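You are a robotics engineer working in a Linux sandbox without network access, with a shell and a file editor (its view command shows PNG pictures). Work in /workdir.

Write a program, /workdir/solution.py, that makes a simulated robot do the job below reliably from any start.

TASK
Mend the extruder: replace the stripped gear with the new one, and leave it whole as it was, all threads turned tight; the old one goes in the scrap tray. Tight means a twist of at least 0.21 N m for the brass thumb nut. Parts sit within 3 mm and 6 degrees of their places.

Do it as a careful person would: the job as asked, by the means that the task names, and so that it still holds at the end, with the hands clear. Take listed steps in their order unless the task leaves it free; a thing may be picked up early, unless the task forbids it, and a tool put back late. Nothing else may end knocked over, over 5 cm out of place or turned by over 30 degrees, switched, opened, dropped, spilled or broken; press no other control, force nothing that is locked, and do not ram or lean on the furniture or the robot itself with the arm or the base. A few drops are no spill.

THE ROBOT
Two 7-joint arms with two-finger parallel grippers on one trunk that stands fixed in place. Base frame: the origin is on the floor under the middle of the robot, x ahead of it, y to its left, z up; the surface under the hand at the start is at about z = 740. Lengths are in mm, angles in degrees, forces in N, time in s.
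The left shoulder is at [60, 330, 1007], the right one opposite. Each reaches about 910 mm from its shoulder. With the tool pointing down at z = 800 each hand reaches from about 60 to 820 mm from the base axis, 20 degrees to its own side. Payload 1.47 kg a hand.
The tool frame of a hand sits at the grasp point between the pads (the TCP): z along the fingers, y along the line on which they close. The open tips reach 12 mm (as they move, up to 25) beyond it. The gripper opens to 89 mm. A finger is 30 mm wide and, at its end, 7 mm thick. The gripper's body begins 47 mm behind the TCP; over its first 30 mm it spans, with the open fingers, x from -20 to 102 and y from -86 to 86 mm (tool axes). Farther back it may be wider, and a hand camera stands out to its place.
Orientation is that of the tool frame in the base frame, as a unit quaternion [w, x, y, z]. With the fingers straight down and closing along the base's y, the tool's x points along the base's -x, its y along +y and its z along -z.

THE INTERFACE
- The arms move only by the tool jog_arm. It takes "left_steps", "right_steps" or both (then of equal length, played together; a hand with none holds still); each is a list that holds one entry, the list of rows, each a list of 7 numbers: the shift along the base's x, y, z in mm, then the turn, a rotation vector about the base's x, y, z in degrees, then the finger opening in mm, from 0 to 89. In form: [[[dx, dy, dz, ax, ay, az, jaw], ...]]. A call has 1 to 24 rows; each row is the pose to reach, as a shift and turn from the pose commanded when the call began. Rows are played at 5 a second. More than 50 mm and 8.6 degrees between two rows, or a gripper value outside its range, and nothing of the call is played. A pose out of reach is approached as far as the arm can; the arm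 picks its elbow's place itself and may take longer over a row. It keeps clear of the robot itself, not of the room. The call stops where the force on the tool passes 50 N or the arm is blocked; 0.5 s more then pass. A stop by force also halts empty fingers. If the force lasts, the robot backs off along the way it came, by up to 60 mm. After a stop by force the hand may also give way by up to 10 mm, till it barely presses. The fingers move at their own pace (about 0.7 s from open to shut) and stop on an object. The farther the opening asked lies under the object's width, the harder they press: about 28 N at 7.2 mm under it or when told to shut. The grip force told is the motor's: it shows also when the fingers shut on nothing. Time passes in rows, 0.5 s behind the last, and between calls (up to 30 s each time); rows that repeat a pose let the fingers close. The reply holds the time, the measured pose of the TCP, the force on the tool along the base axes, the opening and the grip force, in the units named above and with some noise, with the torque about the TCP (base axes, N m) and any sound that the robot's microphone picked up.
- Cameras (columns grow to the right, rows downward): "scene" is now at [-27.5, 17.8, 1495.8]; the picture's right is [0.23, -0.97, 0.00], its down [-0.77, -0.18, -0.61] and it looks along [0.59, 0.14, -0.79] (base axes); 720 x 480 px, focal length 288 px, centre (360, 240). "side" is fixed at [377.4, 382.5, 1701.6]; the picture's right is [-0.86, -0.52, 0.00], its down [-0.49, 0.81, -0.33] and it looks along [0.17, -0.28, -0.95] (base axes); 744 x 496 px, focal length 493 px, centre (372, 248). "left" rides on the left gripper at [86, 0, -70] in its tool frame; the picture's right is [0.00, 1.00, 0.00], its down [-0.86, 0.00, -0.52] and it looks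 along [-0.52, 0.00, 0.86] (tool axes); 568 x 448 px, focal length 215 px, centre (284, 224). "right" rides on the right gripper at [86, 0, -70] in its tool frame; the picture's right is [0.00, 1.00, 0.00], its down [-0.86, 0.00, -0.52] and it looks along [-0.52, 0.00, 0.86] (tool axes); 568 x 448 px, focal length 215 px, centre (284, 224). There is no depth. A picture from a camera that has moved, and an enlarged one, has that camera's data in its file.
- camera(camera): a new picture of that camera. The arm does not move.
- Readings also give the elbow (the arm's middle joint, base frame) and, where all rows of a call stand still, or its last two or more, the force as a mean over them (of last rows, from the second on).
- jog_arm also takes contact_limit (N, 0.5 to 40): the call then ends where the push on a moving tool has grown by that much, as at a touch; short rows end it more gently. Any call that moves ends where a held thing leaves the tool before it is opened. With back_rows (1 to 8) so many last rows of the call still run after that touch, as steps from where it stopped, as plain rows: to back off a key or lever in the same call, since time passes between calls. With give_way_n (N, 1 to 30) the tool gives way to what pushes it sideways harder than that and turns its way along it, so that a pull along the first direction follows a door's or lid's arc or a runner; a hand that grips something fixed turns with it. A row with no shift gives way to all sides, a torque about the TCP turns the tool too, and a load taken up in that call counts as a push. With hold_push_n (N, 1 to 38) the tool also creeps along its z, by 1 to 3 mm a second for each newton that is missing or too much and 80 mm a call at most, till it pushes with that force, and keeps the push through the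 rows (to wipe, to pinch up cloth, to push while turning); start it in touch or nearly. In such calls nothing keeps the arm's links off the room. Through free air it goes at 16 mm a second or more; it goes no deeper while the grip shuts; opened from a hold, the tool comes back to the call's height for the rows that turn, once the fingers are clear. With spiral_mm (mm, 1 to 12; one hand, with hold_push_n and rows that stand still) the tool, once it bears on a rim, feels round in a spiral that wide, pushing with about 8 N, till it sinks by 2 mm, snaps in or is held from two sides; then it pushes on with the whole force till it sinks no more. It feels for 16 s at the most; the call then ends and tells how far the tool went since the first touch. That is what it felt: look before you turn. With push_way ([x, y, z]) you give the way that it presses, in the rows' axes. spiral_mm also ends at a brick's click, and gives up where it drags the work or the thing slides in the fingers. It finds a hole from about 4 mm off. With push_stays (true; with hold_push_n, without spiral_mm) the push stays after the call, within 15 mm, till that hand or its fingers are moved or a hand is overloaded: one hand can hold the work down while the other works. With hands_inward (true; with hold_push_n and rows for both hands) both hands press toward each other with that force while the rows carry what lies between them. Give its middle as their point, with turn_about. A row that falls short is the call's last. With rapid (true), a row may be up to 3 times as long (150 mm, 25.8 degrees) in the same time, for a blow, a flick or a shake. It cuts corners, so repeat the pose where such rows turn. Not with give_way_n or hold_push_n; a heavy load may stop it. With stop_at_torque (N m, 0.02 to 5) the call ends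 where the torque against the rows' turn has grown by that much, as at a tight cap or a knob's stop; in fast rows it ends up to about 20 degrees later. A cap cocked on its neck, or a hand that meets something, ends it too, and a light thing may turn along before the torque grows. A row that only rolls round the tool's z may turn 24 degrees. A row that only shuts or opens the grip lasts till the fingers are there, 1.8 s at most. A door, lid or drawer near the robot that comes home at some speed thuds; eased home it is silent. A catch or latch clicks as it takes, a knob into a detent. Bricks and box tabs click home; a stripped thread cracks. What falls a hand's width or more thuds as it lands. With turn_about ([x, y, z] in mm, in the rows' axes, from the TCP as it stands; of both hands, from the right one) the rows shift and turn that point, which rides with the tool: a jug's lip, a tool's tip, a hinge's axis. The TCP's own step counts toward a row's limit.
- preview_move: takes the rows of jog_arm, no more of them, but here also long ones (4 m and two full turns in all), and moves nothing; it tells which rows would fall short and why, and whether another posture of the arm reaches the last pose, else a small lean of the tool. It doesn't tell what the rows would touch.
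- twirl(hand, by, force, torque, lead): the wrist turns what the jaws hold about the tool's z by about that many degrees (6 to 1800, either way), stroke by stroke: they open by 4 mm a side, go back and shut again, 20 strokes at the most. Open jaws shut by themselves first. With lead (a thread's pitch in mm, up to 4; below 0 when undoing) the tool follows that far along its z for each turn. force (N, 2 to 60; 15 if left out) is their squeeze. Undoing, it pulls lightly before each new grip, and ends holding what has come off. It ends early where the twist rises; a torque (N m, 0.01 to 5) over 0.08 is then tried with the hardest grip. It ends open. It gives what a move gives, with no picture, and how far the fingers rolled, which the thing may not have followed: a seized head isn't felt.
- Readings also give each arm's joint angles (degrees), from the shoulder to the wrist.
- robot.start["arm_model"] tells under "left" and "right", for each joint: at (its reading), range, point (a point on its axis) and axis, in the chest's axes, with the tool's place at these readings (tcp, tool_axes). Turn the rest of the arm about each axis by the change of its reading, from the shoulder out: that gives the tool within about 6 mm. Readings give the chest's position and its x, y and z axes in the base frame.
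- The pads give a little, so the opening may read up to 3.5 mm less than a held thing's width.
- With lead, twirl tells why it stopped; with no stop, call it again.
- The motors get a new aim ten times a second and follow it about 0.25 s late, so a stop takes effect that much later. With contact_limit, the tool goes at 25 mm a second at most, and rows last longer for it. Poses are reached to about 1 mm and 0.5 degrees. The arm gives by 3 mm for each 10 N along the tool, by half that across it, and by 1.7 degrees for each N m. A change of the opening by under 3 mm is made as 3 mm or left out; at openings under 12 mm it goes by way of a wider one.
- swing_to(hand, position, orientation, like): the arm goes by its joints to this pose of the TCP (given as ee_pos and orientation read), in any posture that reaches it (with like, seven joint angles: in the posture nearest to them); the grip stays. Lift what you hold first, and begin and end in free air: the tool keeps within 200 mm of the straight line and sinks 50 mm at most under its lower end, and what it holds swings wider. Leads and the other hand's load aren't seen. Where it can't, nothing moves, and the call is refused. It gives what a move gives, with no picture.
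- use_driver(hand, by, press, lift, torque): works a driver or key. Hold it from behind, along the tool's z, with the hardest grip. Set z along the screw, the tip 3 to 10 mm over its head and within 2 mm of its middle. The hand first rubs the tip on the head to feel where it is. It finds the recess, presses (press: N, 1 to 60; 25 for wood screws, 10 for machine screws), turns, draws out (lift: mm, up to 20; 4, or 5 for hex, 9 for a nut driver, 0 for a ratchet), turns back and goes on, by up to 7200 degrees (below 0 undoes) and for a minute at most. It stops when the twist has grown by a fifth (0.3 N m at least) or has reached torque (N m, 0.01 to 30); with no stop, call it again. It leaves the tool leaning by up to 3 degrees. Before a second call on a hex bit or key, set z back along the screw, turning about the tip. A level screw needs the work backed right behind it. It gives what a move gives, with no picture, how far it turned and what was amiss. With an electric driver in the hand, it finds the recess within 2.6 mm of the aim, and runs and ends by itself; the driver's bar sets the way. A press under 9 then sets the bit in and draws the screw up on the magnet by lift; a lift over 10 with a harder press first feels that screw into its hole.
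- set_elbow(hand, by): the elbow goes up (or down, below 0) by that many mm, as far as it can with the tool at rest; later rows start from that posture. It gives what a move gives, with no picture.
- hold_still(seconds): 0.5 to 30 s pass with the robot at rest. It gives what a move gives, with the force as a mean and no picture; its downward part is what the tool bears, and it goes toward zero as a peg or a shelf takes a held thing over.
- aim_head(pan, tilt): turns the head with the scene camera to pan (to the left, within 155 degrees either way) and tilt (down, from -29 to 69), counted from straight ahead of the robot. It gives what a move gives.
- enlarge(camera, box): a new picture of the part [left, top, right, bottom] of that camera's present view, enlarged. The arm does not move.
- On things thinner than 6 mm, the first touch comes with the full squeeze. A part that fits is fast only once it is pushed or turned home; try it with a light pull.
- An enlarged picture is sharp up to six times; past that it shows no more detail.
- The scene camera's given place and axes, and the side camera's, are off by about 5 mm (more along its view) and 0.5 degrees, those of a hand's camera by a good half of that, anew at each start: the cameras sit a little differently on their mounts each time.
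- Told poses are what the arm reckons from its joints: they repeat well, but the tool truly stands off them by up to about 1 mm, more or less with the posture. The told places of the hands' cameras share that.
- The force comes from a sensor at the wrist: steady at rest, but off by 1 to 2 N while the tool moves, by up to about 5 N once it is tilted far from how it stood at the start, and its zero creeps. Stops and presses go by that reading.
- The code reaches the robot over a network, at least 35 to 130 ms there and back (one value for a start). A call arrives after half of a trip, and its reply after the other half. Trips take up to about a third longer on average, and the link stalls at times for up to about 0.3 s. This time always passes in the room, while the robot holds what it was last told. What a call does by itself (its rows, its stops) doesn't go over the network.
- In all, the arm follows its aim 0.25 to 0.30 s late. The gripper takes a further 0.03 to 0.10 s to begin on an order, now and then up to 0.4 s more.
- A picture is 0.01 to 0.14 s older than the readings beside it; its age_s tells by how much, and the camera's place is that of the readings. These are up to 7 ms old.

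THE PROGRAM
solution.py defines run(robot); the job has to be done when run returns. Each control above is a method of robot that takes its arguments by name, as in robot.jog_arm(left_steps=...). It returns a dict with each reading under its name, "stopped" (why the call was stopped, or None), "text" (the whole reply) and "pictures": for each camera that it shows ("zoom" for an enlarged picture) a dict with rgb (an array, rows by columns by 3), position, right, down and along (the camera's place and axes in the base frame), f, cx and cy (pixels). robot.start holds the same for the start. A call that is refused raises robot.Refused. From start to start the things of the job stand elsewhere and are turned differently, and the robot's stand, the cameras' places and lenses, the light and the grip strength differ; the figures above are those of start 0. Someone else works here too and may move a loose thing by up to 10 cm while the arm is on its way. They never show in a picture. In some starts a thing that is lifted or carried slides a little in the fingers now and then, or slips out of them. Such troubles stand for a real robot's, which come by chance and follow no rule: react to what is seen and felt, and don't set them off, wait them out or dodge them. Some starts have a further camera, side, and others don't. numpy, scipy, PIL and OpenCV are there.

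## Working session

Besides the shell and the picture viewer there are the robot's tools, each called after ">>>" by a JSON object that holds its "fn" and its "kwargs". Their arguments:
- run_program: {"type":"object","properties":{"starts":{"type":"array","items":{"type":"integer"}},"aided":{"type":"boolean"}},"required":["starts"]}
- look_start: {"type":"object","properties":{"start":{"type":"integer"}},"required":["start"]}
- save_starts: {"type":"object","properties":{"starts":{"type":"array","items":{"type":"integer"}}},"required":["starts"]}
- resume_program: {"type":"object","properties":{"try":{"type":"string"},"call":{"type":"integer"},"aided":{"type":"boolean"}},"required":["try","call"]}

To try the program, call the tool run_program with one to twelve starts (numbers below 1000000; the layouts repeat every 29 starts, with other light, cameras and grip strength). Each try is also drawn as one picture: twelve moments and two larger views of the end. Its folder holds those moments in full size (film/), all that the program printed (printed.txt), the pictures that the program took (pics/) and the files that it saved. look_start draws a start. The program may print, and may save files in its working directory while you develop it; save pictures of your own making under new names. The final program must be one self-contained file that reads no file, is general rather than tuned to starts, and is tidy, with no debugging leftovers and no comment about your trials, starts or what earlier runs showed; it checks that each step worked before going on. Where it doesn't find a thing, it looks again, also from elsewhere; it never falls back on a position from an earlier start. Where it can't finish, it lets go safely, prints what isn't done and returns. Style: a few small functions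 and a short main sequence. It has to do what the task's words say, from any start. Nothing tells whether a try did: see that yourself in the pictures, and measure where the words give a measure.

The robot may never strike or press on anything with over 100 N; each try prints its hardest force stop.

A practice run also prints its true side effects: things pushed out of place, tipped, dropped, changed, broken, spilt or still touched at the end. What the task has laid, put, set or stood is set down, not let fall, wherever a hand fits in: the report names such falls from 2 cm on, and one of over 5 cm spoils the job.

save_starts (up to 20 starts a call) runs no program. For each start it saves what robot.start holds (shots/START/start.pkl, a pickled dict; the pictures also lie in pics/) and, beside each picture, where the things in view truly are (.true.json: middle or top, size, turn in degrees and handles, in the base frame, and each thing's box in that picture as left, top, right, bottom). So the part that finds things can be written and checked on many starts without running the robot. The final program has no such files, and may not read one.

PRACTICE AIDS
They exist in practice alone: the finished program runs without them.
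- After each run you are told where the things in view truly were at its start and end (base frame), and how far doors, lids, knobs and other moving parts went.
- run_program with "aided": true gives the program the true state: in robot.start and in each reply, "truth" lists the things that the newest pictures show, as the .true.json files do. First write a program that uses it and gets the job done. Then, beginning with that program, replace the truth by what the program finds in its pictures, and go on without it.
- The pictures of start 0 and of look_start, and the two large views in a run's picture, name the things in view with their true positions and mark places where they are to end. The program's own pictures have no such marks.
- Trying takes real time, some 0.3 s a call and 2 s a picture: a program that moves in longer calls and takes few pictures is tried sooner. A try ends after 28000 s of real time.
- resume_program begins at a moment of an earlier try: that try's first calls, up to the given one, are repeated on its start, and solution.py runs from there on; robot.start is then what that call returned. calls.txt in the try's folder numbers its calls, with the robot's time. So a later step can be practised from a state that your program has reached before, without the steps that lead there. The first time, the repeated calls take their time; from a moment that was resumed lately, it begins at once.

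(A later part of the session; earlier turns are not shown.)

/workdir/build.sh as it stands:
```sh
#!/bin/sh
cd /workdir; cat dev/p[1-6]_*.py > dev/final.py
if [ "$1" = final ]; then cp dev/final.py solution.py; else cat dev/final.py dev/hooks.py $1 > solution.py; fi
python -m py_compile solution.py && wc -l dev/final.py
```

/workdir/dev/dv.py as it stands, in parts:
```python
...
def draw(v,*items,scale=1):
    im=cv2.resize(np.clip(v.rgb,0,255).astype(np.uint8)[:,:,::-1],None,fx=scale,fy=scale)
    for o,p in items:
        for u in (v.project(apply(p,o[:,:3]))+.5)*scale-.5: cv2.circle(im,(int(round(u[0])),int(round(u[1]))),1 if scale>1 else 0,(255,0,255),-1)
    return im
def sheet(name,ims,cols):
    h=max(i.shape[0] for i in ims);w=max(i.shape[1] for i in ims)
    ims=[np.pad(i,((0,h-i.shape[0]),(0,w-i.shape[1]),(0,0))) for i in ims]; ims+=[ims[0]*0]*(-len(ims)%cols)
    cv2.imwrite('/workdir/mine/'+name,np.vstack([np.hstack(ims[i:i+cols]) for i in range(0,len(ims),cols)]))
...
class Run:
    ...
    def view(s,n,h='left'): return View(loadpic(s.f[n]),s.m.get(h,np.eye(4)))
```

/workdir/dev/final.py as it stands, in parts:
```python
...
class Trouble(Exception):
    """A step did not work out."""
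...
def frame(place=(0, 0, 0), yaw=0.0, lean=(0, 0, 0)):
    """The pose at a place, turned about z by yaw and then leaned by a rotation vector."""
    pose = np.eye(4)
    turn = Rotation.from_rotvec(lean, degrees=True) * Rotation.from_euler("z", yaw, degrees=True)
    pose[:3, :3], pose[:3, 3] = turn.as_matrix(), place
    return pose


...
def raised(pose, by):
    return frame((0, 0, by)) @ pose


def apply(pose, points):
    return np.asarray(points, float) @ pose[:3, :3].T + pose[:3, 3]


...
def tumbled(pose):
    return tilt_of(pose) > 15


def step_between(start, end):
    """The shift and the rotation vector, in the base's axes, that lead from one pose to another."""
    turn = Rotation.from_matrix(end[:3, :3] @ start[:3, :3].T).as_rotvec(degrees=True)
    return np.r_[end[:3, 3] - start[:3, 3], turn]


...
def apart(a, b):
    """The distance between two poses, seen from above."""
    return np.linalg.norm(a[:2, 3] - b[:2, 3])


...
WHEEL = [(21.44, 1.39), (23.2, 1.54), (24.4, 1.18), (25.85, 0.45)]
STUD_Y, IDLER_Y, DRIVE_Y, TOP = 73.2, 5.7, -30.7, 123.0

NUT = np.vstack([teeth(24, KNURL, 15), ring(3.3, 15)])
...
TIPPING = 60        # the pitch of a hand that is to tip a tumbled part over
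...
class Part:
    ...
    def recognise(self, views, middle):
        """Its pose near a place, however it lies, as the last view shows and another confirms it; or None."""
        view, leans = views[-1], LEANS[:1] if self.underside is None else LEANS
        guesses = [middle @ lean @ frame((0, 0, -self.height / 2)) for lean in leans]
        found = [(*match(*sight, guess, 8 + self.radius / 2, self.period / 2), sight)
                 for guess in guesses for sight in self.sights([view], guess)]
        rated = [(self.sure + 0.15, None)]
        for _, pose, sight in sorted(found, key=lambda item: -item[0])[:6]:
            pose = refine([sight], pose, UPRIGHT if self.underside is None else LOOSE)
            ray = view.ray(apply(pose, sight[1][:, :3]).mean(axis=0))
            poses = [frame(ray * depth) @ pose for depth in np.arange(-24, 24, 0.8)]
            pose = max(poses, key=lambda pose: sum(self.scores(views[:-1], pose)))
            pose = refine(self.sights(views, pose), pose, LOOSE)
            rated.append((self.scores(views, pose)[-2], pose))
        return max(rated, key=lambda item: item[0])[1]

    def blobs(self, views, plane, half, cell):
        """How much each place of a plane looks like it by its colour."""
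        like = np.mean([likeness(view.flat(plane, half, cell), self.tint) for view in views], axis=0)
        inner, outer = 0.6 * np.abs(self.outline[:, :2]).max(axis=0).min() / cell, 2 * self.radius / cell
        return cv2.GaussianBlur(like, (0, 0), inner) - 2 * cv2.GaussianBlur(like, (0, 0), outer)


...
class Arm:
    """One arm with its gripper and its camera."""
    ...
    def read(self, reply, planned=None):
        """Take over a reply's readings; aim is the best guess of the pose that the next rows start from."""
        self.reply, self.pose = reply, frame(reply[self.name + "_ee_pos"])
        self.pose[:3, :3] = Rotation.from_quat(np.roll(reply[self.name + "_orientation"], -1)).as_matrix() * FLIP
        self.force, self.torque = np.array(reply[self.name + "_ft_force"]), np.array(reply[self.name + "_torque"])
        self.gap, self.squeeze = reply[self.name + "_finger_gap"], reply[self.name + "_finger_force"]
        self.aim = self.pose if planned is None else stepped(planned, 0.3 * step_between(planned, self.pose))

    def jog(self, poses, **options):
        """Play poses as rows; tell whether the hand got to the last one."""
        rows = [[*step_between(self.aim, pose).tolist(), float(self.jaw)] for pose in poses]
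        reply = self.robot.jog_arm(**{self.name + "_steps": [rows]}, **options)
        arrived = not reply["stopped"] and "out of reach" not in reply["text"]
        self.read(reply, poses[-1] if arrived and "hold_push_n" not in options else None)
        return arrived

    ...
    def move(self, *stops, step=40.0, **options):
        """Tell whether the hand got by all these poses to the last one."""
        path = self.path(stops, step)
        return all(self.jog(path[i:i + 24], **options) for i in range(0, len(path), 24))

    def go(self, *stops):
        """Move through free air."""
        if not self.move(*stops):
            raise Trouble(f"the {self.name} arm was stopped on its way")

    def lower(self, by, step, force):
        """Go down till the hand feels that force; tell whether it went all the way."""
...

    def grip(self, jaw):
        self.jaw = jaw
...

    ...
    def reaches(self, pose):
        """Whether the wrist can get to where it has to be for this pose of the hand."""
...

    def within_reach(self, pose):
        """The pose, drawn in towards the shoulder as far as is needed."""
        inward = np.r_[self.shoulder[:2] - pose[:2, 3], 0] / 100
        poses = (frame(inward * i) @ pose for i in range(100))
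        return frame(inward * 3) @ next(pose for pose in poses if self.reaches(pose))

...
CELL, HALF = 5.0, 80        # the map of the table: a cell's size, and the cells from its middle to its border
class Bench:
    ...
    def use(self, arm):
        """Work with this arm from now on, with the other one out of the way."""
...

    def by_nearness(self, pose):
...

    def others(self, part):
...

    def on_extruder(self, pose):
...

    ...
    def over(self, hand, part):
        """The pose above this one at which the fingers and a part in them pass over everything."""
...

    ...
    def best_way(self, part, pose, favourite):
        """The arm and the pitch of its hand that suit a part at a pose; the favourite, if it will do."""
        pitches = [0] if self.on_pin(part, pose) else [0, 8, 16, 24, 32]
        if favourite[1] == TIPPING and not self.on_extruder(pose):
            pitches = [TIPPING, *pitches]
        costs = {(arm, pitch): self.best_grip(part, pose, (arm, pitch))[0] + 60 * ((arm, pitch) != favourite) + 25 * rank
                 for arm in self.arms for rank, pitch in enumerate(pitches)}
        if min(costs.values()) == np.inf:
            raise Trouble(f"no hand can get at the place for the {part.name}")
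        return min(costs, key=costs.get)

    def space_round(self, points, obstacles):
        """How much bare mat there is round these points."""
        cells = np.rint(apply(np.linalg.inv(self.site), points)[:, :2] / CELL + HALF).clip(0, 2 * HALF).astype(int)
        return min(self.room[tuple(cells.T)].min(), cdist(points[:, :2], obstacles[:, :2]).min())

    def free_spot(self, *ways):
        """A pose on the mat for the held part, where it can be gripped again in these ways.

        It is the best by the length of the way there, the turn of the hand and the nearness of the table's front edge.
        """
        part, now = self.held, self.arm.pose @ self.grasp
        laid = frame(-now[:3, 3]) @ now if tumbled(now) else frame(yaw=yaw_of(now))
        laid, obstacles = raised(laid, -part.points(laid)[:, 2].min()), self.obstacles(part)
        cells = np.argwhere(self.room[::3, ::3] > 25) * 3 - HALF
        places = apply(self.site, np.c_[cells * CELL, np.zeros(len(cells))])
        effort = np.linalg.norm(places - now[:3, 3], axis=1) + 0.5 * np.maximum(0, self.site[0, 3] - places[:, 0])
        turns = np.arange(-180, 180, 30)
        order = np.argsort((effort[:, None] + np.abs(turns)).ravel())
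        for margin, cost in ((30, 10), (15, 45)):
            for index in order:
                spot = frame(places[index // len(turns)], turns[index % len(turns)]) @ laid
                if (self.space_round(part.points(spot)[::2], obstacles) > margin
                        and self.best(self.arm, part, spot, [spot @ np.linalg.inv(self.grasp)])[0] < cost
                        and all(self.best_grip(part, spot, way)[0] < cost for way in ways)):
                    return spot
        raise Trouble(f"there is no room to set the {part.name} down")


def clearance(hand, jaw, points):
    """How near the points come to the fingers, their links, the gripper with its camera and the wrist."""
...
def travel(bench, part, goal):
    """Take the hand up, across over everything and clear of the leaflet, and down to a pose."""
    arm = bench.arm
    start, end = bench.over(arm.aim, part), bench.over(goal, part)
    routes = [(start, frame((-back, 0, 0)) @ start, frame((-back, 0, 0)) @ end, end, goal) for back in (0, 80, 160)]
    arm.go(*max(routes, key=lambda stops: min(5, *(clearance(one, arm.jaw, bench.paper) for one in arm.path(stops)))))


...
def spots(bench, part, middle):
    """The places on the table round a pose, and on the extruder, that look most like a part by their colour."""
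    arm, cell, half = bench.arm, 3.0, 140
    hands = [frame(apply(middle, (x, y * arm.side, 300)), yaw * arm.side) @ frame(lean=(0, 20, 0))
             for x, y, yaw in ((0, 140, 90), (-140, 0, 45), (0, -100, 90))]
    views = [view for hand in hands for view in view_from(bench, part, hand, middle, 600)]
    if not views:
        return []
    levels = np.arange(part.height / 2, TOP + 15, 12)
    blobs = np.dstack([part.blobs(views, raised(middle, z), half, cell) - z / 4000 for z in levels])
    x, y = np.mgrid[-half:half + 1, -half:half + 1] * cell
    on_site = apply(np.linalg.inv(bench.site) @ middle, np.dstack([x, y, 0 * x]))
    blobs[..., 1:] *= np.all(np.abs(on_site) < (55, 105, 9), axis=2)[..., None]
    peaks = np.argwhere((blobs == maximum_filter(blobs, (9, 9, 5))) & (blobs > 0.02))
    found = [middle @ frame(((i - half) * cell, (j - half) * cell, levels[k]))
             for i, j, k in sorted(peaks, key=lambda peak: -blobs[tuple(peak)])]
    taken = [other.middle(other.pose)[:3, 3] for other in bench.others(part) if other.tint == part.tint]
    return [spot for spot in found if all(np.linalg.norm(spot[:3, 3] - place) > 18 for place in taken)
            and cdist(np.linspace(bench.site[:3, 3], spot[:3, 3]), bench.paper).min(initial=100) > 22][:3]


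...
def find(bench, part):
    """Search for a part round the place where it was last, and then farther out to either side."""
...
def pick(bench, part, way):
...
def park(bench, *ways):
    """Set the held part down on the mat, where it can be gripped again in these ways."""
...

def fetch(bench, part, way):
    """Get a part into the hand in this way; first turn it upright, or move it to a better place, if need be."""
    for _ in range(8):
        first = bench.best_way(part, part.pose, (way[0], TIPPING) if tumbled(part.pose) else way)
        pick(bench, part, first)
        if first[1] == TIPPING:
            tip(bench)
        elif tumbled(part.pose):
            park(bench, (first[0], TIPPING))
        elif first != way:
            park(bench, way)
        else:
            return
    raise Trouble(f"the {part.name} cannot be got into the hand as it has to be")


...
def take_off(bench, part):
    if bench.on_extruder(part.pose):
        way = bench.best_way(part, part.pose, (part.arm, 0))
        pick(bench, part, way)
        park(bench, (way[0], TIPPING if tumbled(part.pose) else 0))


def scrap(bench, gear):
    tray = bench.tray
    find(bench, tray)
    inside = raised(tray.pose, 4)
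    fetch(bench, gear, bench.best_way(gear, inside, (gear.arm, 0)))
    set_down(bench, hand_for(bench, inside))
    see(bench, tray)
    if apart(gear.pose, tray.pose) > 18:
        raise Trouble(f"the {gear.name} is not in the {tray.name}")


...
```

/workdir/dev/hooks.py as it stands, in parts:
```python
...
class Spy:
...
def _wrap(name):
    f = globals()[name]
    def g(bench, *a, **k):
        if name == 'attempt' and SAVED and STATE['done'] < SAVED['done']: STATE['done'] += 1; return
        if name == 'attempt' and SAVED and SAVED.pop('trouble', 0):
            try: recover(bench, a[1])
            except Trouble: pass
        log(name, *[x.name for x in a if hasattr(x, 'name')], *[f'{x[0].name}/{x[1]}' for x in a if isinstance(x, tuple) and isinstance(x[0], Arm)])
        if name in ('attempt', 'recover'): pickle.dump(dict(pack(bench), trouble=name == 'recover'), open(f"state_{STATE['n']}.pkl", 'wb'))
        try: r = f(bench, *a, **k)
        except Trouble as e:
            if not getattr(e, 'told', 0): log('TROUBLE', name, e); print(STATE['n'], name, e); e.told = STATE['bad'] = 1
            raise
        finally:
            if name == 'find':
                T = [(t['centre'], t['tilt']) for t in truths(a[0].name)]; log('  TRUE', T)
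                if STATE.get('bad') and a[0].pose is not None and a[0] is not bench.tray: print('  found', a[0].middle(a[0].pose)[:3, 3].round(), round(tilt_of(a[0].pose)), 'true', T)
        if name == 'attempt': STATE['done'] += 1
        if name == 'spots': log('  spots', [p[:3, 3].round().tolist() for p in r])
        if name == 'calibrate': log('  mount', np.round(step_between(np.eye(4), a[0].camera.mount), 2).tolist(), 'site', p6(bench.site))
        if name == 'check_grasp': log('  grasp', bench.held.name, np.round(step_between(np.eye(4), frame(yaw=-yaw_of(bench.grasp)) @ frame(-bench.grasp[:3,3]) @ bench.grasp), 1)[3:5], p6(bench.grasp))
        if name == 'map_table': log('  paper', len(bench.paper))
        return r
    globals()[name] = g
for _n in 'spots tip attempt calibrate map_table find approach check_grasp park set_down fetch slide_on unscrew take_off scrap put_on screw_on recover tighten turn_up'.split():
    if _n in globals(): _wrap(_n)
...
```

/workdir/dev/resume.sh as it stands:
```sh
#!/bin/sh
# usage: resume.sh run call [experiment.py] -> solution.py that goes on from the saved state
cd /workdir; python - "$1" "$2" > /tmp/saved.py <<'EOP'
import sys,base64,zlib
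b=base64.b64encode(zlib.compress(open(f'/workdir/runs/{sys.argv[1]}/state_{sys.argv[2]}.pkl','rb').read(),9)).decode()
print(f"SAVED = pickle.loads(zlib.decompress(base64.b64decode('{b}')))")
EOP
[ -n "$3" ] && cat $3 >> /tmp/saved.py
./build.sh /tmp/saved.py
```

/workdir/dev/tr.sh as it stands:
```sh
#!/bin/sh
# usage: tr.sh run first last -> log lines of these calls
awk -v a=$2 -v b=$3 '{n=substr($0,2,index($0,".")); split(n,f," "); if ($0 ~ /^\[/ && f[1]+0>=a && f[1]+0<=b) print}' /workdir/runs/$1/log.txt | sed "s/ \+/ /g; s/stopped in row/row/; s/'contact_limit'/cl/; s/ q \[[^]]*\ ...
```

View /workdir/runs/023_start11/film.png

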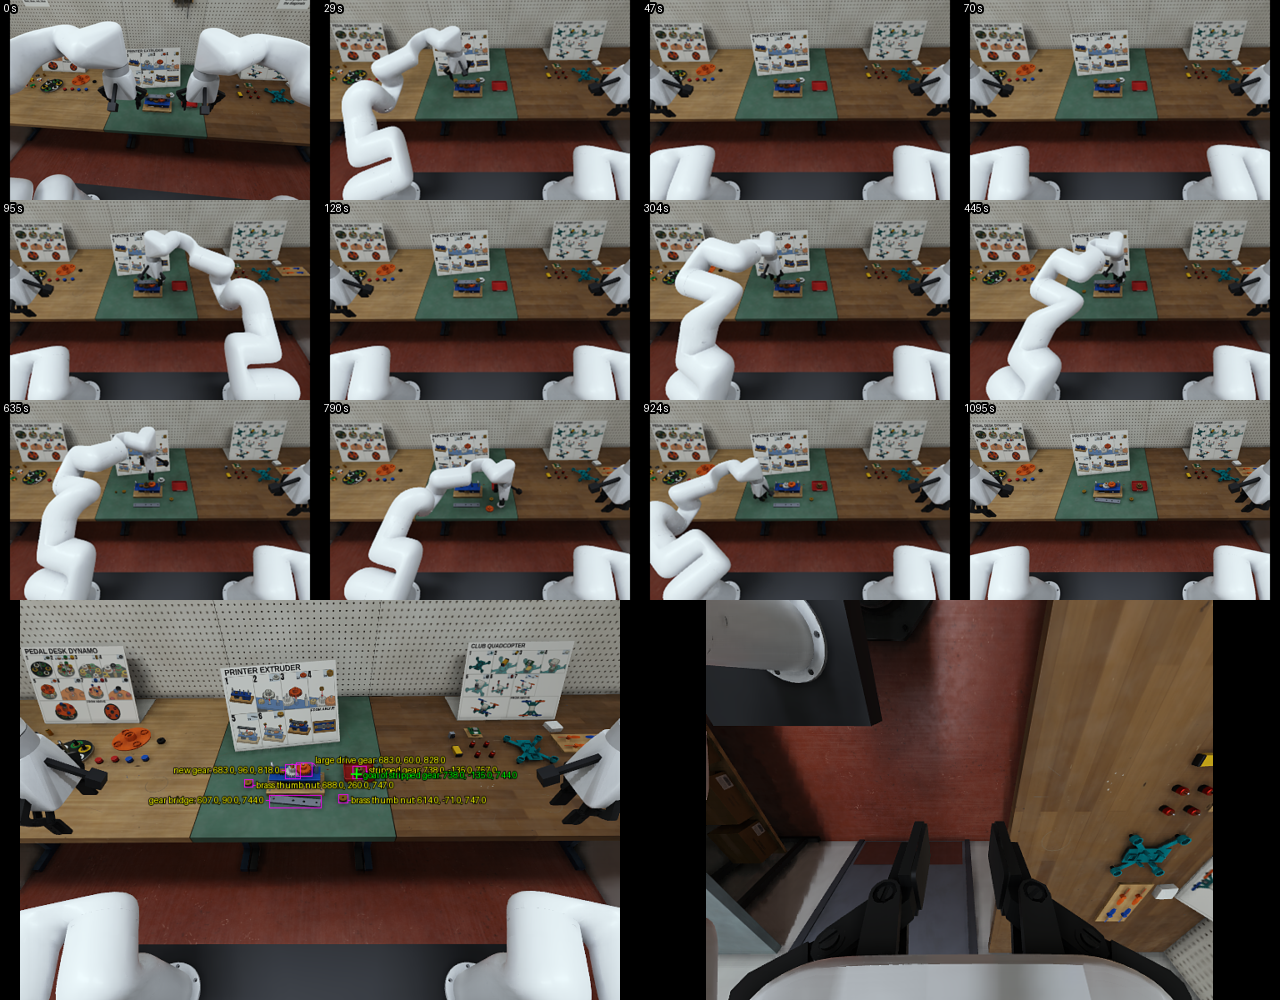

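```bash
cd /workdir && cp dev/dv.py /tmp/dv.py && cat > /tmp/a1.py <<'E'
from dv import *
r=Run('023_start11')
ims=[draw(r.view(n)) for n in (250,252,254,308,310,258)]
sheet('z1.png',ims,3)
E
python /tmp/a1.py
```

```text
(no output)
```

View /workdir/mine/z1.png

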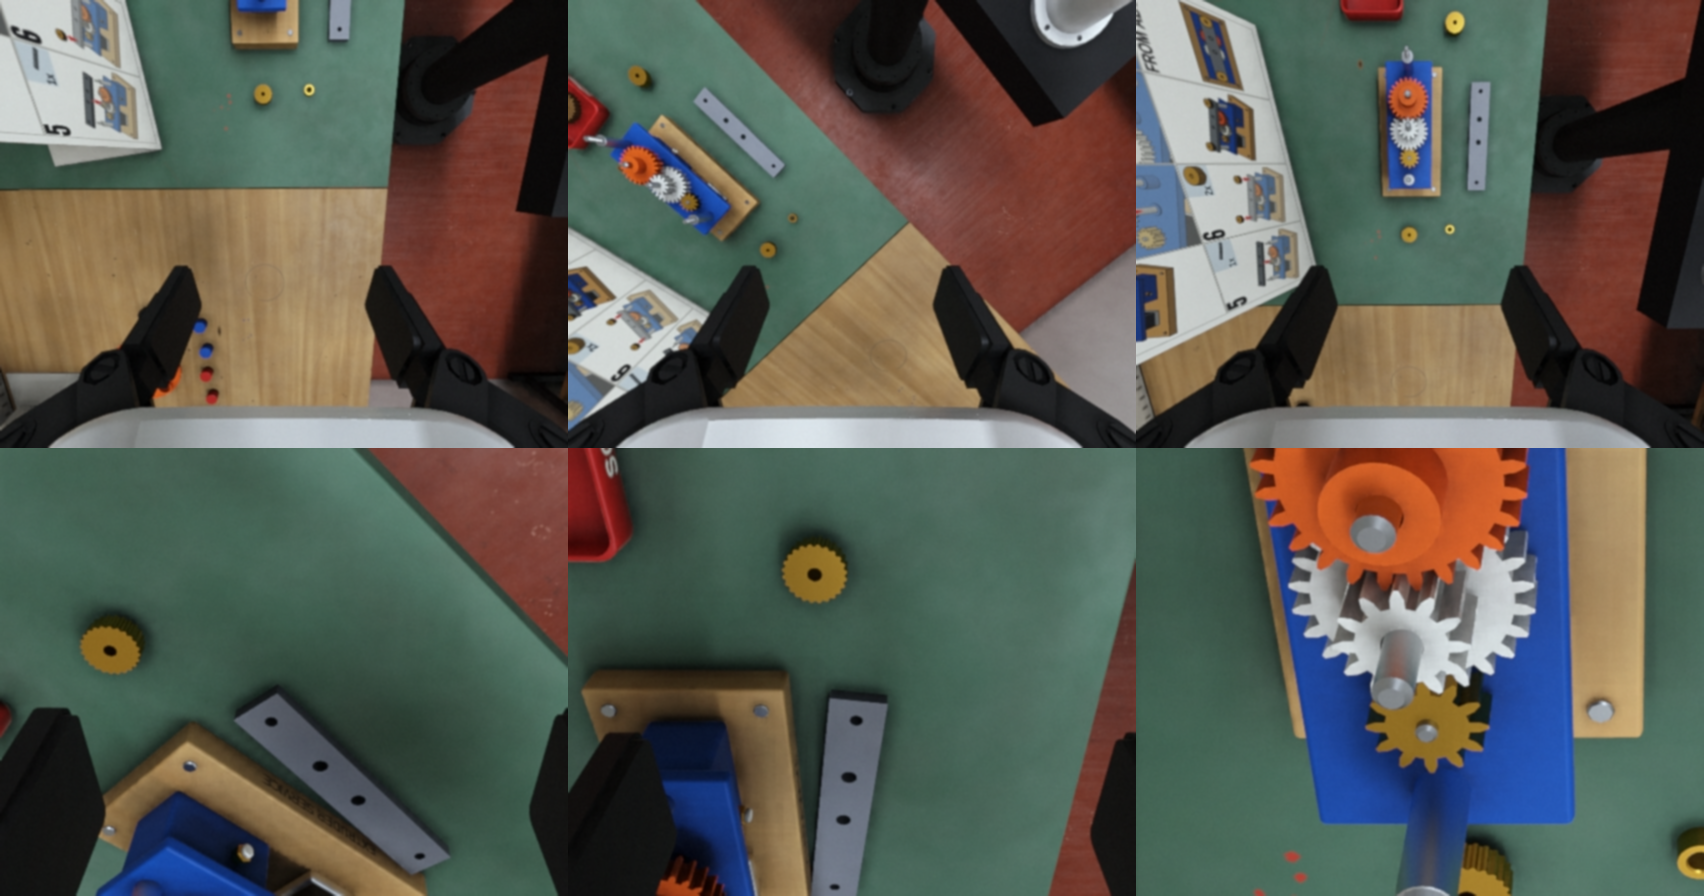

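```bash
cd /workdir && python - <<'E'
import re
def sub(f,a,b,n=1):
    s=open(f).read(); assert s.count(a)>=1,(f,a); open(f,'w').write(s.replace(a,b) if n==0 else s.replace(a,b,n))
p2,p3,p4,p5=[f'dev/{x}.py' for x in('p2_parts','p3_arm','p4_bench','p5_hands')]
sub(p3,"next(pose for pose in poses if self.reaches(pose))","next(filter(self.reaches, poses), pose)")
sub(p3,'''    def go(self, *stops):
        """Move through free air."""
        if not self.move(*stops):''','''    def go(self, *stops, step=40.0):
        """Move through free air."""
        if not self.move(*stops, step=step):''')
sub(p2,"8 + self.radius / 2, self.period / 2)","8 + self.radius, self.period / 2)")
sub(p2,"STUD_Y, IDLER_Y, DRIVE_Y, TOP = 73.2, 5.7, -30.7, 123.0","STUD_Y, IDLER_Y, DRIVE_Y, TOP = 73.2, 5.7, -30.7, 123.0\nMOTOR_PINION = (0, 42, 72)")
sub(p4,'''    arm.go(*max(routes, key=lambda stops: min(5, *(clearance(one, arm.jaw, bench.paper) for one in arm.path(stops)))))''',
'''    route = max(routes, key=lambda stops: min(5, *(clearance(one, arm.jaw, bench.paper) for one in arm.path(stops))))
    arm.go(*route, step=14 if bench.held else 40)''')
sub(p4,'''    blobs[..., 1:] *= np.all(np.abs(on_site) < (55, 105, 9), axis=2)[..., None]
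''','''    blobs[..., 1:] *= np.all(np.abs(on_site) < (55, 105, 9), axis=2)[..., None]
    blobs[x + middle[0, 3] < bench.mat_places(5)[:, 0].min() - 15] = 0
''')
sub(p4,'''    taken = [other.middle(other.pose)[:3, 3] for other in bench.others(part) if other.tint == part.tint]
''','''    taken = [apply(bench.site, MOTOR_PINION),
             *(other.middle(other.pose)[:3, 3] for other in bench.others(part) if other.tint == part.tint)]
''')
sub(p4,'''        cells = np.argwhere(self.room[::3, ::3] > 25) * 3 - HALF
        places = apply(self.site, np.c_[cells * CELL, np.zeros(len(cells))])
''','''        places = self.mat_places(25)
''')
sub(p4,'''    def space_round(self''','''    def mat_places(self, room):
        """A grid of places with that much bare mat round them."""
        cells = np.argwhere(self.room[::3, ::3] > room) * 3 - HALF
        return apply(self.site, np.c_[cells * CELL, np.zeros(len(cells))])

    def space_round(self''')
sub(p4,'''        if min(costs.values()) == np.inf:
            raise Trouble(f"no hand can get at the place for the {part.name}")
        return min(costs, key=costs.get)''','''        return min(costs, key=costs.get) if min(costs.values()) < np.inf else None''')
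sub(p4,'''suit a part at a pose; the favourite, if it will do."""''','''suit a part at a pose: the favourite if it will do, None if none will."""''')
sub(p5,'''def fetch(bench, part, way):''','''def rake(bench, part):
    """Draw a part that cannot be gripped towards free space, with the shut fingertips on top of it."""
    arm, points = bench.use(bench.by_nearness(part.pose)[0]), part.points(part.pose)
    obstacles, middle = bench.obstacles(part), part.middle(part.pose)[:3, 3]
    away = max((apply(frame(yaw=yaw), (2, 0, 0)) for yaw in range(0, 360, 15)),
               key=lambda way: sum(cdist(points[:, :2] + k * way[:2], obstacles[:, :2]).min() for k in (3, 10, 20)))
    hands = [frame(middle, arm.side * yaw) @ frame((0, 0, 25 + part.height / 2), 0) for yaw in range(30, 190, 15)]
    hand, arm.jaw = max(hands, key=lambda hand: clearance(hand, 0, obstacles)), 0.0
    travel(bench, part, raised(hand, part.radius / 4 + 12))
    arm.lower(part.radius / 4 + 20, 1, 3)
    arm.jog([frame(k * away) @ arm.aim for k in range(21)], hold_push_n=5)
    arm.go(bench.over(arm.aim, part))
    find(bench, part)


def get_hold(bench, part, favourite):
    """Grip a part in the favourite way, or else in the best that will do; tell which it was."""
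    for _ in range(3):
        way = bench.best_way(part, part.pose, (favourite[0], TIPPING) if tumbled(part.pose) else favourite)
        if way:
            pick(bench, part, way)
            return way
        rake(bench, part)
    raise Trouble(f"no hand can get at the {part.name}")


def fetch(bench, part, way):''')
sub(p5,'''        first = bench.best_way(part, part.pose, (way[0], TIPPING) if tumbled(part.pose) else way)
        pick(bench, part, first)
''','''        first = get_hold(bench, part, way)
''')
sub(p5,'''        way = bench.best_way(part, part.pose, (part.arm, 0))
        pick(bench, part, way)
        park(bench, (way[0], TIPPING if tumbled(part.pose) else 0))''','''        get_hold(bench, part, (part.arm, 0))
        park(bench, (bench.arm, TIPPING if tumbled(part.pose) else 0))''')
sub(p5,'''    fetch(bench, gear, bench.best_way(gear, inside, (gear.arm, 0)))
''','''    way = bench.best_way(gear, inside, (gear.arm, 0))
    if way is None:
        raise Trouble(f"no hand reaches into the {tray.name}")
    fetch(bench, gear, way)
''')
sub('dev/hooks.py',"'spots tip attempt","'rake spots tip attempt")
sub('dev/hooks.py',"    globals()[name] = g\n","    g.__name__ = name; globals()[name] = g\n")
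E
cat > dev/drops.py <<'E'
# self-made drops while carrying, to practise the recovery
DROP = dict(p=0.6, rng=None, at=None, only=None, left=99)
_travel, _jog = travel, Arm.jog
def travel(bench, part, goal):
    if DROP['rng'] is None: DROP['rng'] = np.random.default_rng(int(abs(bench.site[:3, 3].sum()) * 1000) + STATE['n'] + DROP.get('seed', 0))
    key = STATE['done']
    if bench.held and DROP['left'] and DROP.get(key, 0) < DROP.get('per', 1) and (not DROP['only'] or any(k in part.name for k in DROP['only'])) and DROP['rng'].random() < DROP['p']:
        arm = bench.arm; DROP[key] = DROP.get(key, 0) + 1; DROP['left'] -= 1
        path = arm.path((bench.over(arm.aim, part), bench.over(goal, part), goal), 14)
        free = [i for i, p in enumerate(path[:-2]) if apart(p, arm.aim) > 6 or (p[2, 3] - arm.aim[2, 3] > 40 and not bench.on_extruder(arm.aim @ bench.grasp))]
        i = int(DROP['rng'].choice(free)); path = path[:i + 3]
        while len(path) > 24: arm.jog(path[:8]); path = path[8:]; i -= 8
        rows = [[*step_between(arm.aim, p).tolist(), float(arm.jaw + 20 * (k >= i - 1))] for k, p in enumerate(path)]
        arm.read(arm.robot.jog_arm(**{arm.name + '_steps': [rows]})); arm.go(bench.over(arm.aim, part)); arm.grip(arm.jaw)
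        raise Trouble(f"DROP {part.name} at {apply(np.linalg.inv(bench.site), (path[i] @ bench.grasp)[:3, 3]).round()}")
    return _travel(bench, part, goal)
E
ls runs/023_start11/*.pkl; dev/resume.sh 023_start11 310
```

```text
runs/023_start11/state_112.pkl
runs/023_start11/state_126.pkl
runs/023_start11/state_140.pkl
runs/023_start11/state_154.pkl
runs/023_start11/state_198.pkl
runs/023_start11/state_227.pkl
runs/023_start11/state_240.pkl
runs/023_start11/state_244.pkl
runs/023_start11/state_288.pkl
runs/023_start11/state_296.pkl
runs/023_start11/state_310.pkl
runs/023_start11/state_324.pkl
runs/023_start11/state_338.pkl
runs/023_start11/state_352.pkl
runs/023_start11/state_70.pkl
runs/023_start11/state_92.pkl
1025 dev/final.py
```

>>> {"fn": "resume_program", "kwargs": {"try": "023_start11", "call": 310, "aided": true}}

```text
start 11: the program ran to its end; ended at 1454 s after 87 calls; force stops 0; side effects: none; picture: runs/024_start11/film.png
truly, at the start (base frame, mm): new gear middle [806.0, -3.0, 753.0], turned 102.0 degrees; large drive gear middle [683.0, 59.0, 828.0], turned -90.0 degrees; gear bridge middle [683.0, 90.0, 844.0], turned -90.0 degrees; brass thumb nut middle [683.0, 163.0, 855.0], turned -90.0 degrees; brass thumb nut middle [683.0, 17.0, 855.0], turned -90.0 degrees; stripped gear middle [683.0, 96.0, 818.0], turned -90.0 degrees; scrap tray top [738.0, -135.0, 744.0], turned -90.0 degrees
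truly, at the end (base frame, mm): new gear middle [683.0, 96.0, 818.0], turned 90.0 degrees; large drive gear middle [683.0, 60.0, 828.0], turned -90.0 degrees; gear bridge middle [684.0, 90.0, 844.0], turned -90.0 degrees; brass thumb nut middle [683.0, 163.0, 855.0], turned 105.0 degrees; brass thumb nut middle [683.0, 17.0, 855.0], turned 155.0 degrees; stripped gear middle [738.0, -135.0, 757.0], turned -150.0 degrees; scrap tray top [738.0, -135.0, 744.0], turned -90.0 degrees
The extruder is mended.
steps done 12
```

```bash
cd /workdir && dev/tr.sh 024_start11 310 365 220
```

```text
[311 980.1] recover bridge
[312 981.1] left [583.2 -90.7 904.5] F [ 0.4 -0.2 -0.3] gap 88.3 0.0
[313 982.2] left [583.2 -90.7 904.5] F [ 0.5 -0.1 -0.3] gap 88.3 0.0
[314 986.6] left [ 329.8 479.6 1060.4] F [ 0.4 -0.2 -0.5] gap 88.3 0.0
[315 987.5] swing_to left [ 329.8 479.5 1059.6] F [ 0.8 -0.3 -0.2] gap 88.3 0.1
[315 987.5] find bridge
[315 987.5] spots bridge
[316 991.1] left [ 588. 209.2 1040.6] F [0.3 0.1 0.2] gap 88.3 0.1
[318 994.5] left [ 451.8 74.3 1040.5] F [0.8 0.1 0.3] gap 88.3 0.0
[320 997.9] left [ 587.8 -23.2 1040.7] F [0.2 0.3 0.2] gap 88.3 0.0
[321 997.9] spots [[601.0, 32.0, 744.0], [604.0, 74.0, 744.0], [610.0, 119.0, 744.0]]
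[322 1002.0] left [493.4 -50.3 904.2] F [ 0.5 0. -0.3] gap 88.3 0.0
[324 1004.9] left [584.1 -88.1 904.4] F [ 0.6 -0.1 -0.2] gap 88.3 0.0
[325 1004.9] recognise bridge 2 at [601.1 32.5 744.3] ('[607.2 89.6 740.7] yaw -7.1 tilt 1.0', 'mid', array([607.1, 89.6, 744.7]), [0.9700000286102295, 0.9900000095367432])
[325 1004.9] TRUE [([607.0, 90.0, 744.0], 0)]
[325 1004.9] attempt bridge
[325 1004.9] put_on bridge
[325 1004.9] fetch bridge left/0
[325 1004.9] rake bridge
[326 1013.1] left [607. 89.9 807.2] F [ 0.6 -0.3 -0.1] gap 0.0 22.5
[327 1018.5] left {cl: 3} [607.5 89.7 783.3] F [ 0.4 -0.3 0. ] gap 0.0 22.9
[328 1022.2] left {cl: 3} [607.7 89.3 772.2] F [ 0.6 -0.2 0.4] gap 0.0 22.8 ['row 15 (left hand): CONTACT']
[329 1027.0] left {'hold_push_n': 5} [568.8 88.8 772.1] F [2.1 0. 5. ] gap 0.0 22.1
[330 1028.7] left [567. 89. 891.8] F [ 0.7 -0.3 -0.4] gap 0.0 22.9
[330 1028.7] find bridge
[330 1028.7] spots bridge
[331 1033.0] left [ 589.7 233.2 1037.9] F [0.2 0.3 0. ] gap 88.7 0.2
[333 1036.3] left [ 454.2 97.4 1038.5] F [0.9 0. 0.3] gap 88.7 0.0
[335 1039.7] left [ 590.1 0.3 1039.2] F [0.2 0.3 0. ] gap 88.7 0.0
[336 1039.7] spots [[559.0, 33.0, 744.0], [565.0, 78.0, 744.0], [571.0, 117.0, 744.0]]
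[337 1043.8] left [452.3 -50. 903.5] F [ 0.6 -0.3 -0.3] gap 88.7 0.0
[339 1046.7] left [544.2 -88.2 903.3] F [ 0.7 -0.1 -0.2] gap 88.7 0.0
[340 1046.7] recognise bridge 2 at [559.2 32.6 744.3] ('[567.3 89.8 740.7] yaw -8.7 tilt 0.8', 'mid', array([567.3, 89.8, 744.7]), [0.9800000190734863, 0.9800000190734863])
[340 1046.7] TRUE [([568.0, 90.0, 744.0], 0)]
[340 1046.7] approach bridge left/0
[341 1053.4] left [567. 89.9 894.9] F [ 0.6 -0.3 -0.3] gap 42.5 0.0
[342 1053.4] see bridge 0.99 [567.1 89.8 740.7] yaw -8.7 tilt 0.0 moved [-0.3 0. 0. ] | true [568.0, 90.0] 740.0 yaw -99.0 tilt 0
[343 1059.3] left {cl: 8} [566.2 90. 779.1] F [ 0.8 -0.1 -0.1] gap 42.5 0.0
[344 1059.3] see bridge 0.98 [567.5 89.8 740.7] yaw -8.7 tilt 0.0 moved [0.4 0. 0. ] | true [568.0, 90.0] 740.0 yaw -99.0 tilt 0
[345 1060.6] left {cl: 6} [567.4 89.9 777.3] F [ 0.9 -0.1 -0.3] gap 42.5 0.1
[346 1062.7] left {cl: 5} [567.2 89.8 767. ] F [ 0.7 -0.2 -0.1] gap 42.5 0.0
[347 1063.9] left [567.3 89.8 767. ] F [ 0.8 -0.3 -0.2] gap 30.1 23.5
[347 1063.9] slide_on bridge
[348 1069.2] left [682.5 89.5 895.6] F [ 0.8 0. -0.6] gap 30.1 23.3
[348 1069.2] check_grasp
[349 1069.2] see bridge 0.87 [682.3 89.9 869.6] yaw -0.0 tilt 0.3 moved [-0.5 0.2 0.3] | true [683.0, 90.0] 868.0 yaw -90.0 tilt 0
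[349 1069.2] grasp bridge [-0.5 -0.2] [ 0.1 0.2 -26. ] yaw -89.9 tilt 0.5
[350 1073.7] left {cl: 8} [683.5 89.7 866.9] F [-0.7 0.9 4.4] gap 30.1 23.2
[351 1075.4] left [683.5 89.7 866.8] F [ 0.8 -0.1 -0.4] gap 41.5 0.0
[352 1076.4] left [683. 89.2 893.6] F [ 0.8 0. -0.4] gap 41.5 0.1
[353 1076.4] see bridge 0.78 [683.5 90.2 840.4] yaw -0.0 tilt 0.0 moved [0.7 0.2 0. ] | true [684.0, 90.0] 840.0 yaw -90.0 tilt 0
[353 1076.4] attempt first thumb nut
[353 1076.4] screw_on first thumb nut
[353 1076.4] fetch first thumb nut left/0
[353 1076.4] approach first thumb nut left/0
[354 1080.5] left [687.3 259.2 896.5] F [ 0.4 -0.3 -0.4] gap 41.5 0.2
[355 1080.5] see first thumb nut 0.94 [687.5 259.3 740.3] yaw 3.7 tilt 0.0 moved [-0. 0. 0.] | true [688.0, 260.0] 740.0 yaw -178.0 tilt 0
[356 1086.2] left {cl: 8} [687.5 259.1 785.4] F [ 0.6 -0.2 0. ] gap 41.5 0.0
[357 1086.2] see first thumb nut 0.94 [687.4 259.6 740.3] yaw 3.7 tilt 0.0 moved [-0.1 0.3 0. ] | true [688.0, 260.0] 740.0 yaw -178.0 tilt 0
[358 1087.6] left {cl: 6} [687.9 259.5 779.5] F [ 0.8 -0.1 0. ] gap 41.5 0.1
[359 1089.4] left {cl: 5} [687.2 259.6 769.4] F [ 0.5 -0.2 -0.1] gap 41.5 0.1
[360 1090.9] left [687.3 259.6 769.6] F [ 0.6 -0.3 -0.1] gap 27.3 22.0
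[360 1090.9] slide_on first thumb nut
[361 1096.3] left [682.8 162.8 898.6] F [ 0.3 -0.3 -0.5] gap 27.3 21.9
[361 1096.3] check_grasp
[362 1096.3] see first thumb nut 0.87 [682.5 161.7 870. ] yaw -73.1 tilt 0.4 moved [-0.2 -0.8 0.6] | true [683.0, 162.0] 869.0 yaw 105.0 tilt 0
[362 1096.3] grasp first thumb nut [-0.3 0.1] [ -1. 0.3 -28.6] yaw -165.0 tilt 0.3
[363 1099.3] left {cl: 8} [682.6 163.4 883.7] F [-1. 0.3 3.1] gap 27.3 21.4
[364 1100.6] left {'hold_push_n': 5} [682.6 163.4 883.7] F [-1.4 0.8 4.7] gap 27.3 22.4
[365 1162.1] twirl left {'by': 1800, 'force': 20, 'lead': 1.0, 'torque': 0.3} [682.6 163.1 881.2] F [ 0.4 0.1 -0.3] gap 41.2 0.1 ['fingers rolled: 1010.0', 'strokes: 7']
```

```bash
cd /workdir && cp dev/final.py dev/keep_024.py && ./build.sh dev/drops.py
```

```text
1025 dev/final.py
```

>>> {"fn": "run_program", "kwargs": {"starts": [0,2,3,5], "aided": true}}

```text
start 0: the program ran to its end; ended at 2617 s after 762 calls; force stops 0; side effects: ext nut1 on the floor; picture: runs/025_start0/film.png
truly, at the start (base frame, mm): new gear middle [526.0, 336.0, 753.0], turned -160.0 degrees; large drive gear middle [533.0, 60.0, 828.0], turned -90.0 degrees; gear bridge middle [533.0, 90.0, 844.0], turned -90.0 degrees; brass thumb nut middle [533.0, 163.0, 855.0], turned -90.0 degrees; brass thumb nut middle [533.0, 17.0, 855.0], turned -90.0 degrees; stripped gear middle [533.0, 96.0, 818.0], turned -90.0 degrees; scrap tray top [588.0, -135.0, 744.0], turned -90.0 degrees; scrap tray middle [588.0, -135.0, 751.0], turned -90.0 degrees
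truly, at the end (base frame, mm): new gear middle [526.0, 336.0, 753.0], turned -160.0 degrees; large drive gear middle [533.0, 60.0, 828.0], turned -90.0 degrees; gear bridge middle [533.0, 90.0, 844.0], turned -90.0 degrees; brass thumb nut middle [545.0, 241.0, 747.0], turned 90.0 degrees; brass thumb nut middle [675.0, -21.0, 7.0], turned -27.0 degrees; stripped gear middle [533.0, 96.0, 818.0], turned -90.0 degrees; scrap tray top [588.0, -135.0, 744.0], turned -90.0 degrees
84 set_down DROP first thumb nut at [  5. 155.  53.]
  found [545. 242. 749.] 0 true [([545.0, 241.0, 747.0], 0), ([533.0, 17.0, 855.0], 0)]
116 set_down DROP second thumb nut at [ -40. -205.  127.]
246 find the second thumb nut is not to be seen
  found [ 493. -116.  876.] 0 true [([545.0, 241.0, 747.0], 0), ([675.0, -21.0, 7.0], 0)]
374 find the second thumb nut is not to be seen
  found [ 493. -116.  876.] 0 true [([545.0, 241.0, 747.0], 0), ([675.0, -21.0, 7.0], 0)]
502 find the second thumb nut is not to be seen
  found [ 493. -116.  876.] 0 true [([545.0, 241.0, 747.0], 0), ([675.0, -21.0, 7.0], 0)]
630 find the second thumb nut is not to be seen
  found [ 493. -116.  876.] 0 true [([545.0, 241.0, 747.0], 0), ([675.0, -21.0, 7.0], 0)]
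758 find the second thumb nut is not to be seen
  found [ 493. -116.  876.] 0 true [([545.0, 241.0, 747.0], 0), ([675.0, -21.0, 7.0], 0)]
Stopped, as the second thumb nut is not to be seen. Not done: unscrew the second thumb nut; take off the bridge; take off the bushing; take off the drive gear; scrap the stripped gear; put on the new gear; put on the drive gear; put on the bushing; put on the bridge; screw on the first thumb nut; screw on the second thumb nut
steps done 1

start 2: the program ran to its end; ended at 3387 s after 1212 calls; force stops 0; side effects: none; picture: runs/025_start2/film.png
truly, at the start (base frame, mm): new gear middle [574.0, 180.0, 753.0], turned 58.0 degrees; large drive gear middle [533.0, -91.0, 828.0], turned -90.0 degrees; gear bridge middle [533.0, -60.0, 844.0], turned -90.0 degrees; brass thumb nut middle [533.0, 13.0, 855.0], turned -90.0 degrees; brass thumb nut middle [533.0, -133.0, 855.0], turned -90.0 degrees; stripped gear middle [533.0, -54.0, 818.0], turned -90.0 degrees; scrap tray top [653.0, -20.0, 744.0], turned 54.0 degrees; scrap tray middle [653.0, -20.0, 751.0], turned 54.0 degrees
truly, at the end (base frame, mm): new gear middle [533.0, -55.0, 818.0], turned 60.0 degrees; large drive gear middle [533.0, -91.0, 828.0], turned -105.0 degrees; gear bridge middle [419.0, -54.0, 744.0], turned -90.0 degrees; brass thumb nut middle [480.0, 111.0, 747.0], turned -27.0 degrees; brass thumb nut middle [538.0, -235.0, 747.0], turned 167.0 degrees; stripped gear middle [652.0, -20.0, 757.0], turned -96.0 degrees; scrap tray top [653.0, -20.0, 744.0], turned 54.0 degrees
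105 set_down DROP second thumb nut at [   5. -175.   78.]
  found [ 538. -236.  749.] 0 true [([480.0, 111.0, 747.0], 0), ([538.0, -235.0, 747.0], 0)]
146 set_down DROP bushing at [  5. 155. 103.]
  found [512. 136. 745.] 0 true []
217 set_down DROP new gear at [-70. 245.  53.]
  found [464. 184. 754.] 0 true []
258 slide_on DROP drive gear at [  95. -175.  128.]
  found [ 632. -232.  752.] 0 true [([631.0, -232.0, 751.0], 0)]
297 slide_on DROP bushing at [ -2.  20. 127.]
474 find the bushing is not to be seen
  found [534. -55. 872.] 0 true []
657 find the bushing is not to be seen
  found [534. -55. 872.] 0 true []
840 find the bushing is not to be seen
  found [534. -55. 872.] 0 true []
1023 find the bushing is not to be seen
  found [534. -55. 872.] 0 true []
1208 find the bushing is not to be seen
  found [534. -55. 872.] 0 true []
Stopped, as the bushing is not to be seen. Not done: put on the bushing; put on the bridge; screw on the first thumb nut; screw on the second thumb nut
steps done 8

start 3: the program ran to its end; ended at 3680 s after 1300 calls; force stops 0; side effects: none; picture: runs/025_start3/film.png
truly, at the start (base frame, mm): new gear middle [469.0, 119.0, 753.0], turned -159.0 degrees; large drive gear middle [583.0, 9.0, 828.0], turned -90.0 degrees; gear bridge middle [583.0, 40.0, 844.0], turned -90.0 degrees; brass thumb nut middle [583.0, 113.0, 855.0], turned -90.0 degrees; brass thumb nut middle [583.0, -33.0, 855.0], turned -90.0 degrees; stripped gear middle [583.0, 46.0, 818.0], turned -90.0 degrees; scrap tray top [638.0, -185.0, 744.0], turned -90.0 degrees; scrap tray middle [638.0, -185.0, 751.0], turned -90.0 degrees
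truly, at the end (base frame, mm): new gear middle [583.0, 46.0, 818.0], turned -150.0 degrees; large drive gear middle [583.0, 9.0, 828.0], turned -104.0 degrees; gear bridge middle [501.0, 32.0, 744.0], turned -97.0 degrees; brass thumb nut middle [593.0, 207.0, 754.0], turned -22.0 degrees; brass thumb nut middle [567.0, -95.0, 747.0], turned 42.0 degrees; stripped gear middle [638.0, -186.0, 757.0], turned 90.0 degrees; scrap tray top [638.0, -186.0, 744.0], turned -90.0 degrees
87 set_down DROP first thumb nut at [  5. 170. 127.]
  found [593. 206. 755.] 90 true [([593.0, 207.0, 754.0], 90), ([583.0, -33.0, 855.0], 0), ([828.0, 605.0, 747.0], 0)]
128 set_down DROP second thumb nut at [-10. -98. 127.]
  found [567. -96. 748.] 0 true [([593.0, 207.0, 754.0], 90), ([567.0, -95.0, 747.0], 0)]
157 set_down DROP bridge at [-34. -21. 128.]
  found [490.  34. 750.] 4 true [([490.0, 35.0, 750.0], 4)]
201 set_down DROP drive gear at [-10. -69. 128.]
  found [439. -64. 751.] 0 true [([439.0, -63.0, 751.0], 0)]
238 set_down DROP stripped gear at [  42. -174.  128.]
  found [ 636. -108.  764.] 30 true [([637.0, -108.0, 764.0], 29)]
  found [ 526. -201.  753.] 0 true [([527.0, -201.0, 753.0], 0)]
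326 slide_on DROP new gear at [-114.  170.  116.]
  found [500. 198. 754.] 0 true [([499.0, 199.0, 753.0], 0)]
365 slide_on DROP drive gear at [-144. -103.  103.]
  found [479. -34. 759.] 0 true [([480.0, -33.0, 759.0], 0)]
406 slide_on DROP bushing at [-11. -20. 128.]
579 find the bushing is not to be seen
  found [584.  46. 873.] 0 true []
762 find the bushing is not to be seen
  found [584.  46. 873.] 0 true []
940 find the bushing is not to be seen
  found [584.  46. 873.] 0 true []
1118 find the bushing is not to be seen
  found [584.  46. 873.] 0 true []
1296 find the bushing is not to be seen
  found [584.  46. 873.] 0 true []
Stopped, as the bushing is not to be seen. Not done: put on the bushing; put on the bridge; screw on the first thumb nut; screw on the second thumb nut
steps done 8

start 5: the program ran to its end; ended at 1581 s after 482 calls; force stops 0; side effects: none; picture: runs/025_start5/film.png
truly, at the start (base frame, mm): new gear middle [633.0, 104.0, 753.0], turned -78.0 degrees; large drive gear middle [683.0, -91.0, 828.0], turned -90.0 degrees; gear bridge middle [683.0, -60.0, 844.0], turned -90.0 degrees; brass thumb nut middle [683.0, 13.0, 855.0], turned -90.0 degrees; brass thumb nut middle [683.0, -133.0, 855.0], turned -90.0 degrees; stripped gear middle [683.0, -54.0, 818.0], turned -90.0 degrees; scrap tray top [738.0, -285.0, 744.0], turned -90.0 degrees
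truly, at the end (base frame, mm): new gear middle [683.0, -54.0, 818.0], turned -61.0 degrees; large drive gear middle [683.0, -90.0, 828.0], turned -57.0 degrees; gear bridge middle [683.0, -60.0, 844.0], turned -90.0 degrees; brass thumb nut middle [683.0, 13.0, 855.0], turned 133.0 degrees; brass thumb nut middle [683.0, -133.0, 855.0], turned 168.0 degrees; stripped gear middle [741.0, -286.0, 757.0], turned -31.0 degrees; scrap tray top [741.0, -286.0, 744.0], turned -92.0 degrees
105 set_down DROP second thumb nut at [ -15. -111.  127.]
  found [ 655. -386.  748.] 0 true [([703.0, 140.0, 747.0], 0), ([655.0, -386.0, 747.0], 0)]
130 set_down DROP bridge at [-115.    5.  116.]
  found [577. -57. 745.] 0 true [([577.0, -57.0, 744.0], 0)]
155 set_down DROP bushing at [-23. -25. 128.]
  found [ 570. -259.  745.] 0 true [([570.0, -259.0, 744.0], 0)]
204 set_down DROP stripped gear at [  3.  -7. 128.]
  found [683. -54. 803.] 180 true [([683.0, -54.0, 818.0], 0)]
  found [683. -54. 819.] 0 true [([683.0, -54.0, 818.0], 0)]
286 slide_on DROP new gear at [-130.  169.  101.]
  found [553. 108. 753.] 0 true [([553.0, 108.0, 753.0], 0)]
329 slide_on DROP drive gear at [ -35. -113.  128.]
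  found [ 642. -186.  752.] 0 true [([642.0, -186.0, 751.0], 0)]
382 slide_on DROP bridge at [-109.    4.  102.]
  found [570. -60. 745.] 0 true [([569.0, -60.0, 744.0], 0)]
444 slide_on DROP second thumb nut at [ -17. -219.  129.]
  found [ 664. -299.  749.] 0 true [([683.0, 13.0, 855.0], 0), ([664.0, -298.0, 747.0], 0)]
The extruder is mended.
steps done 12
```

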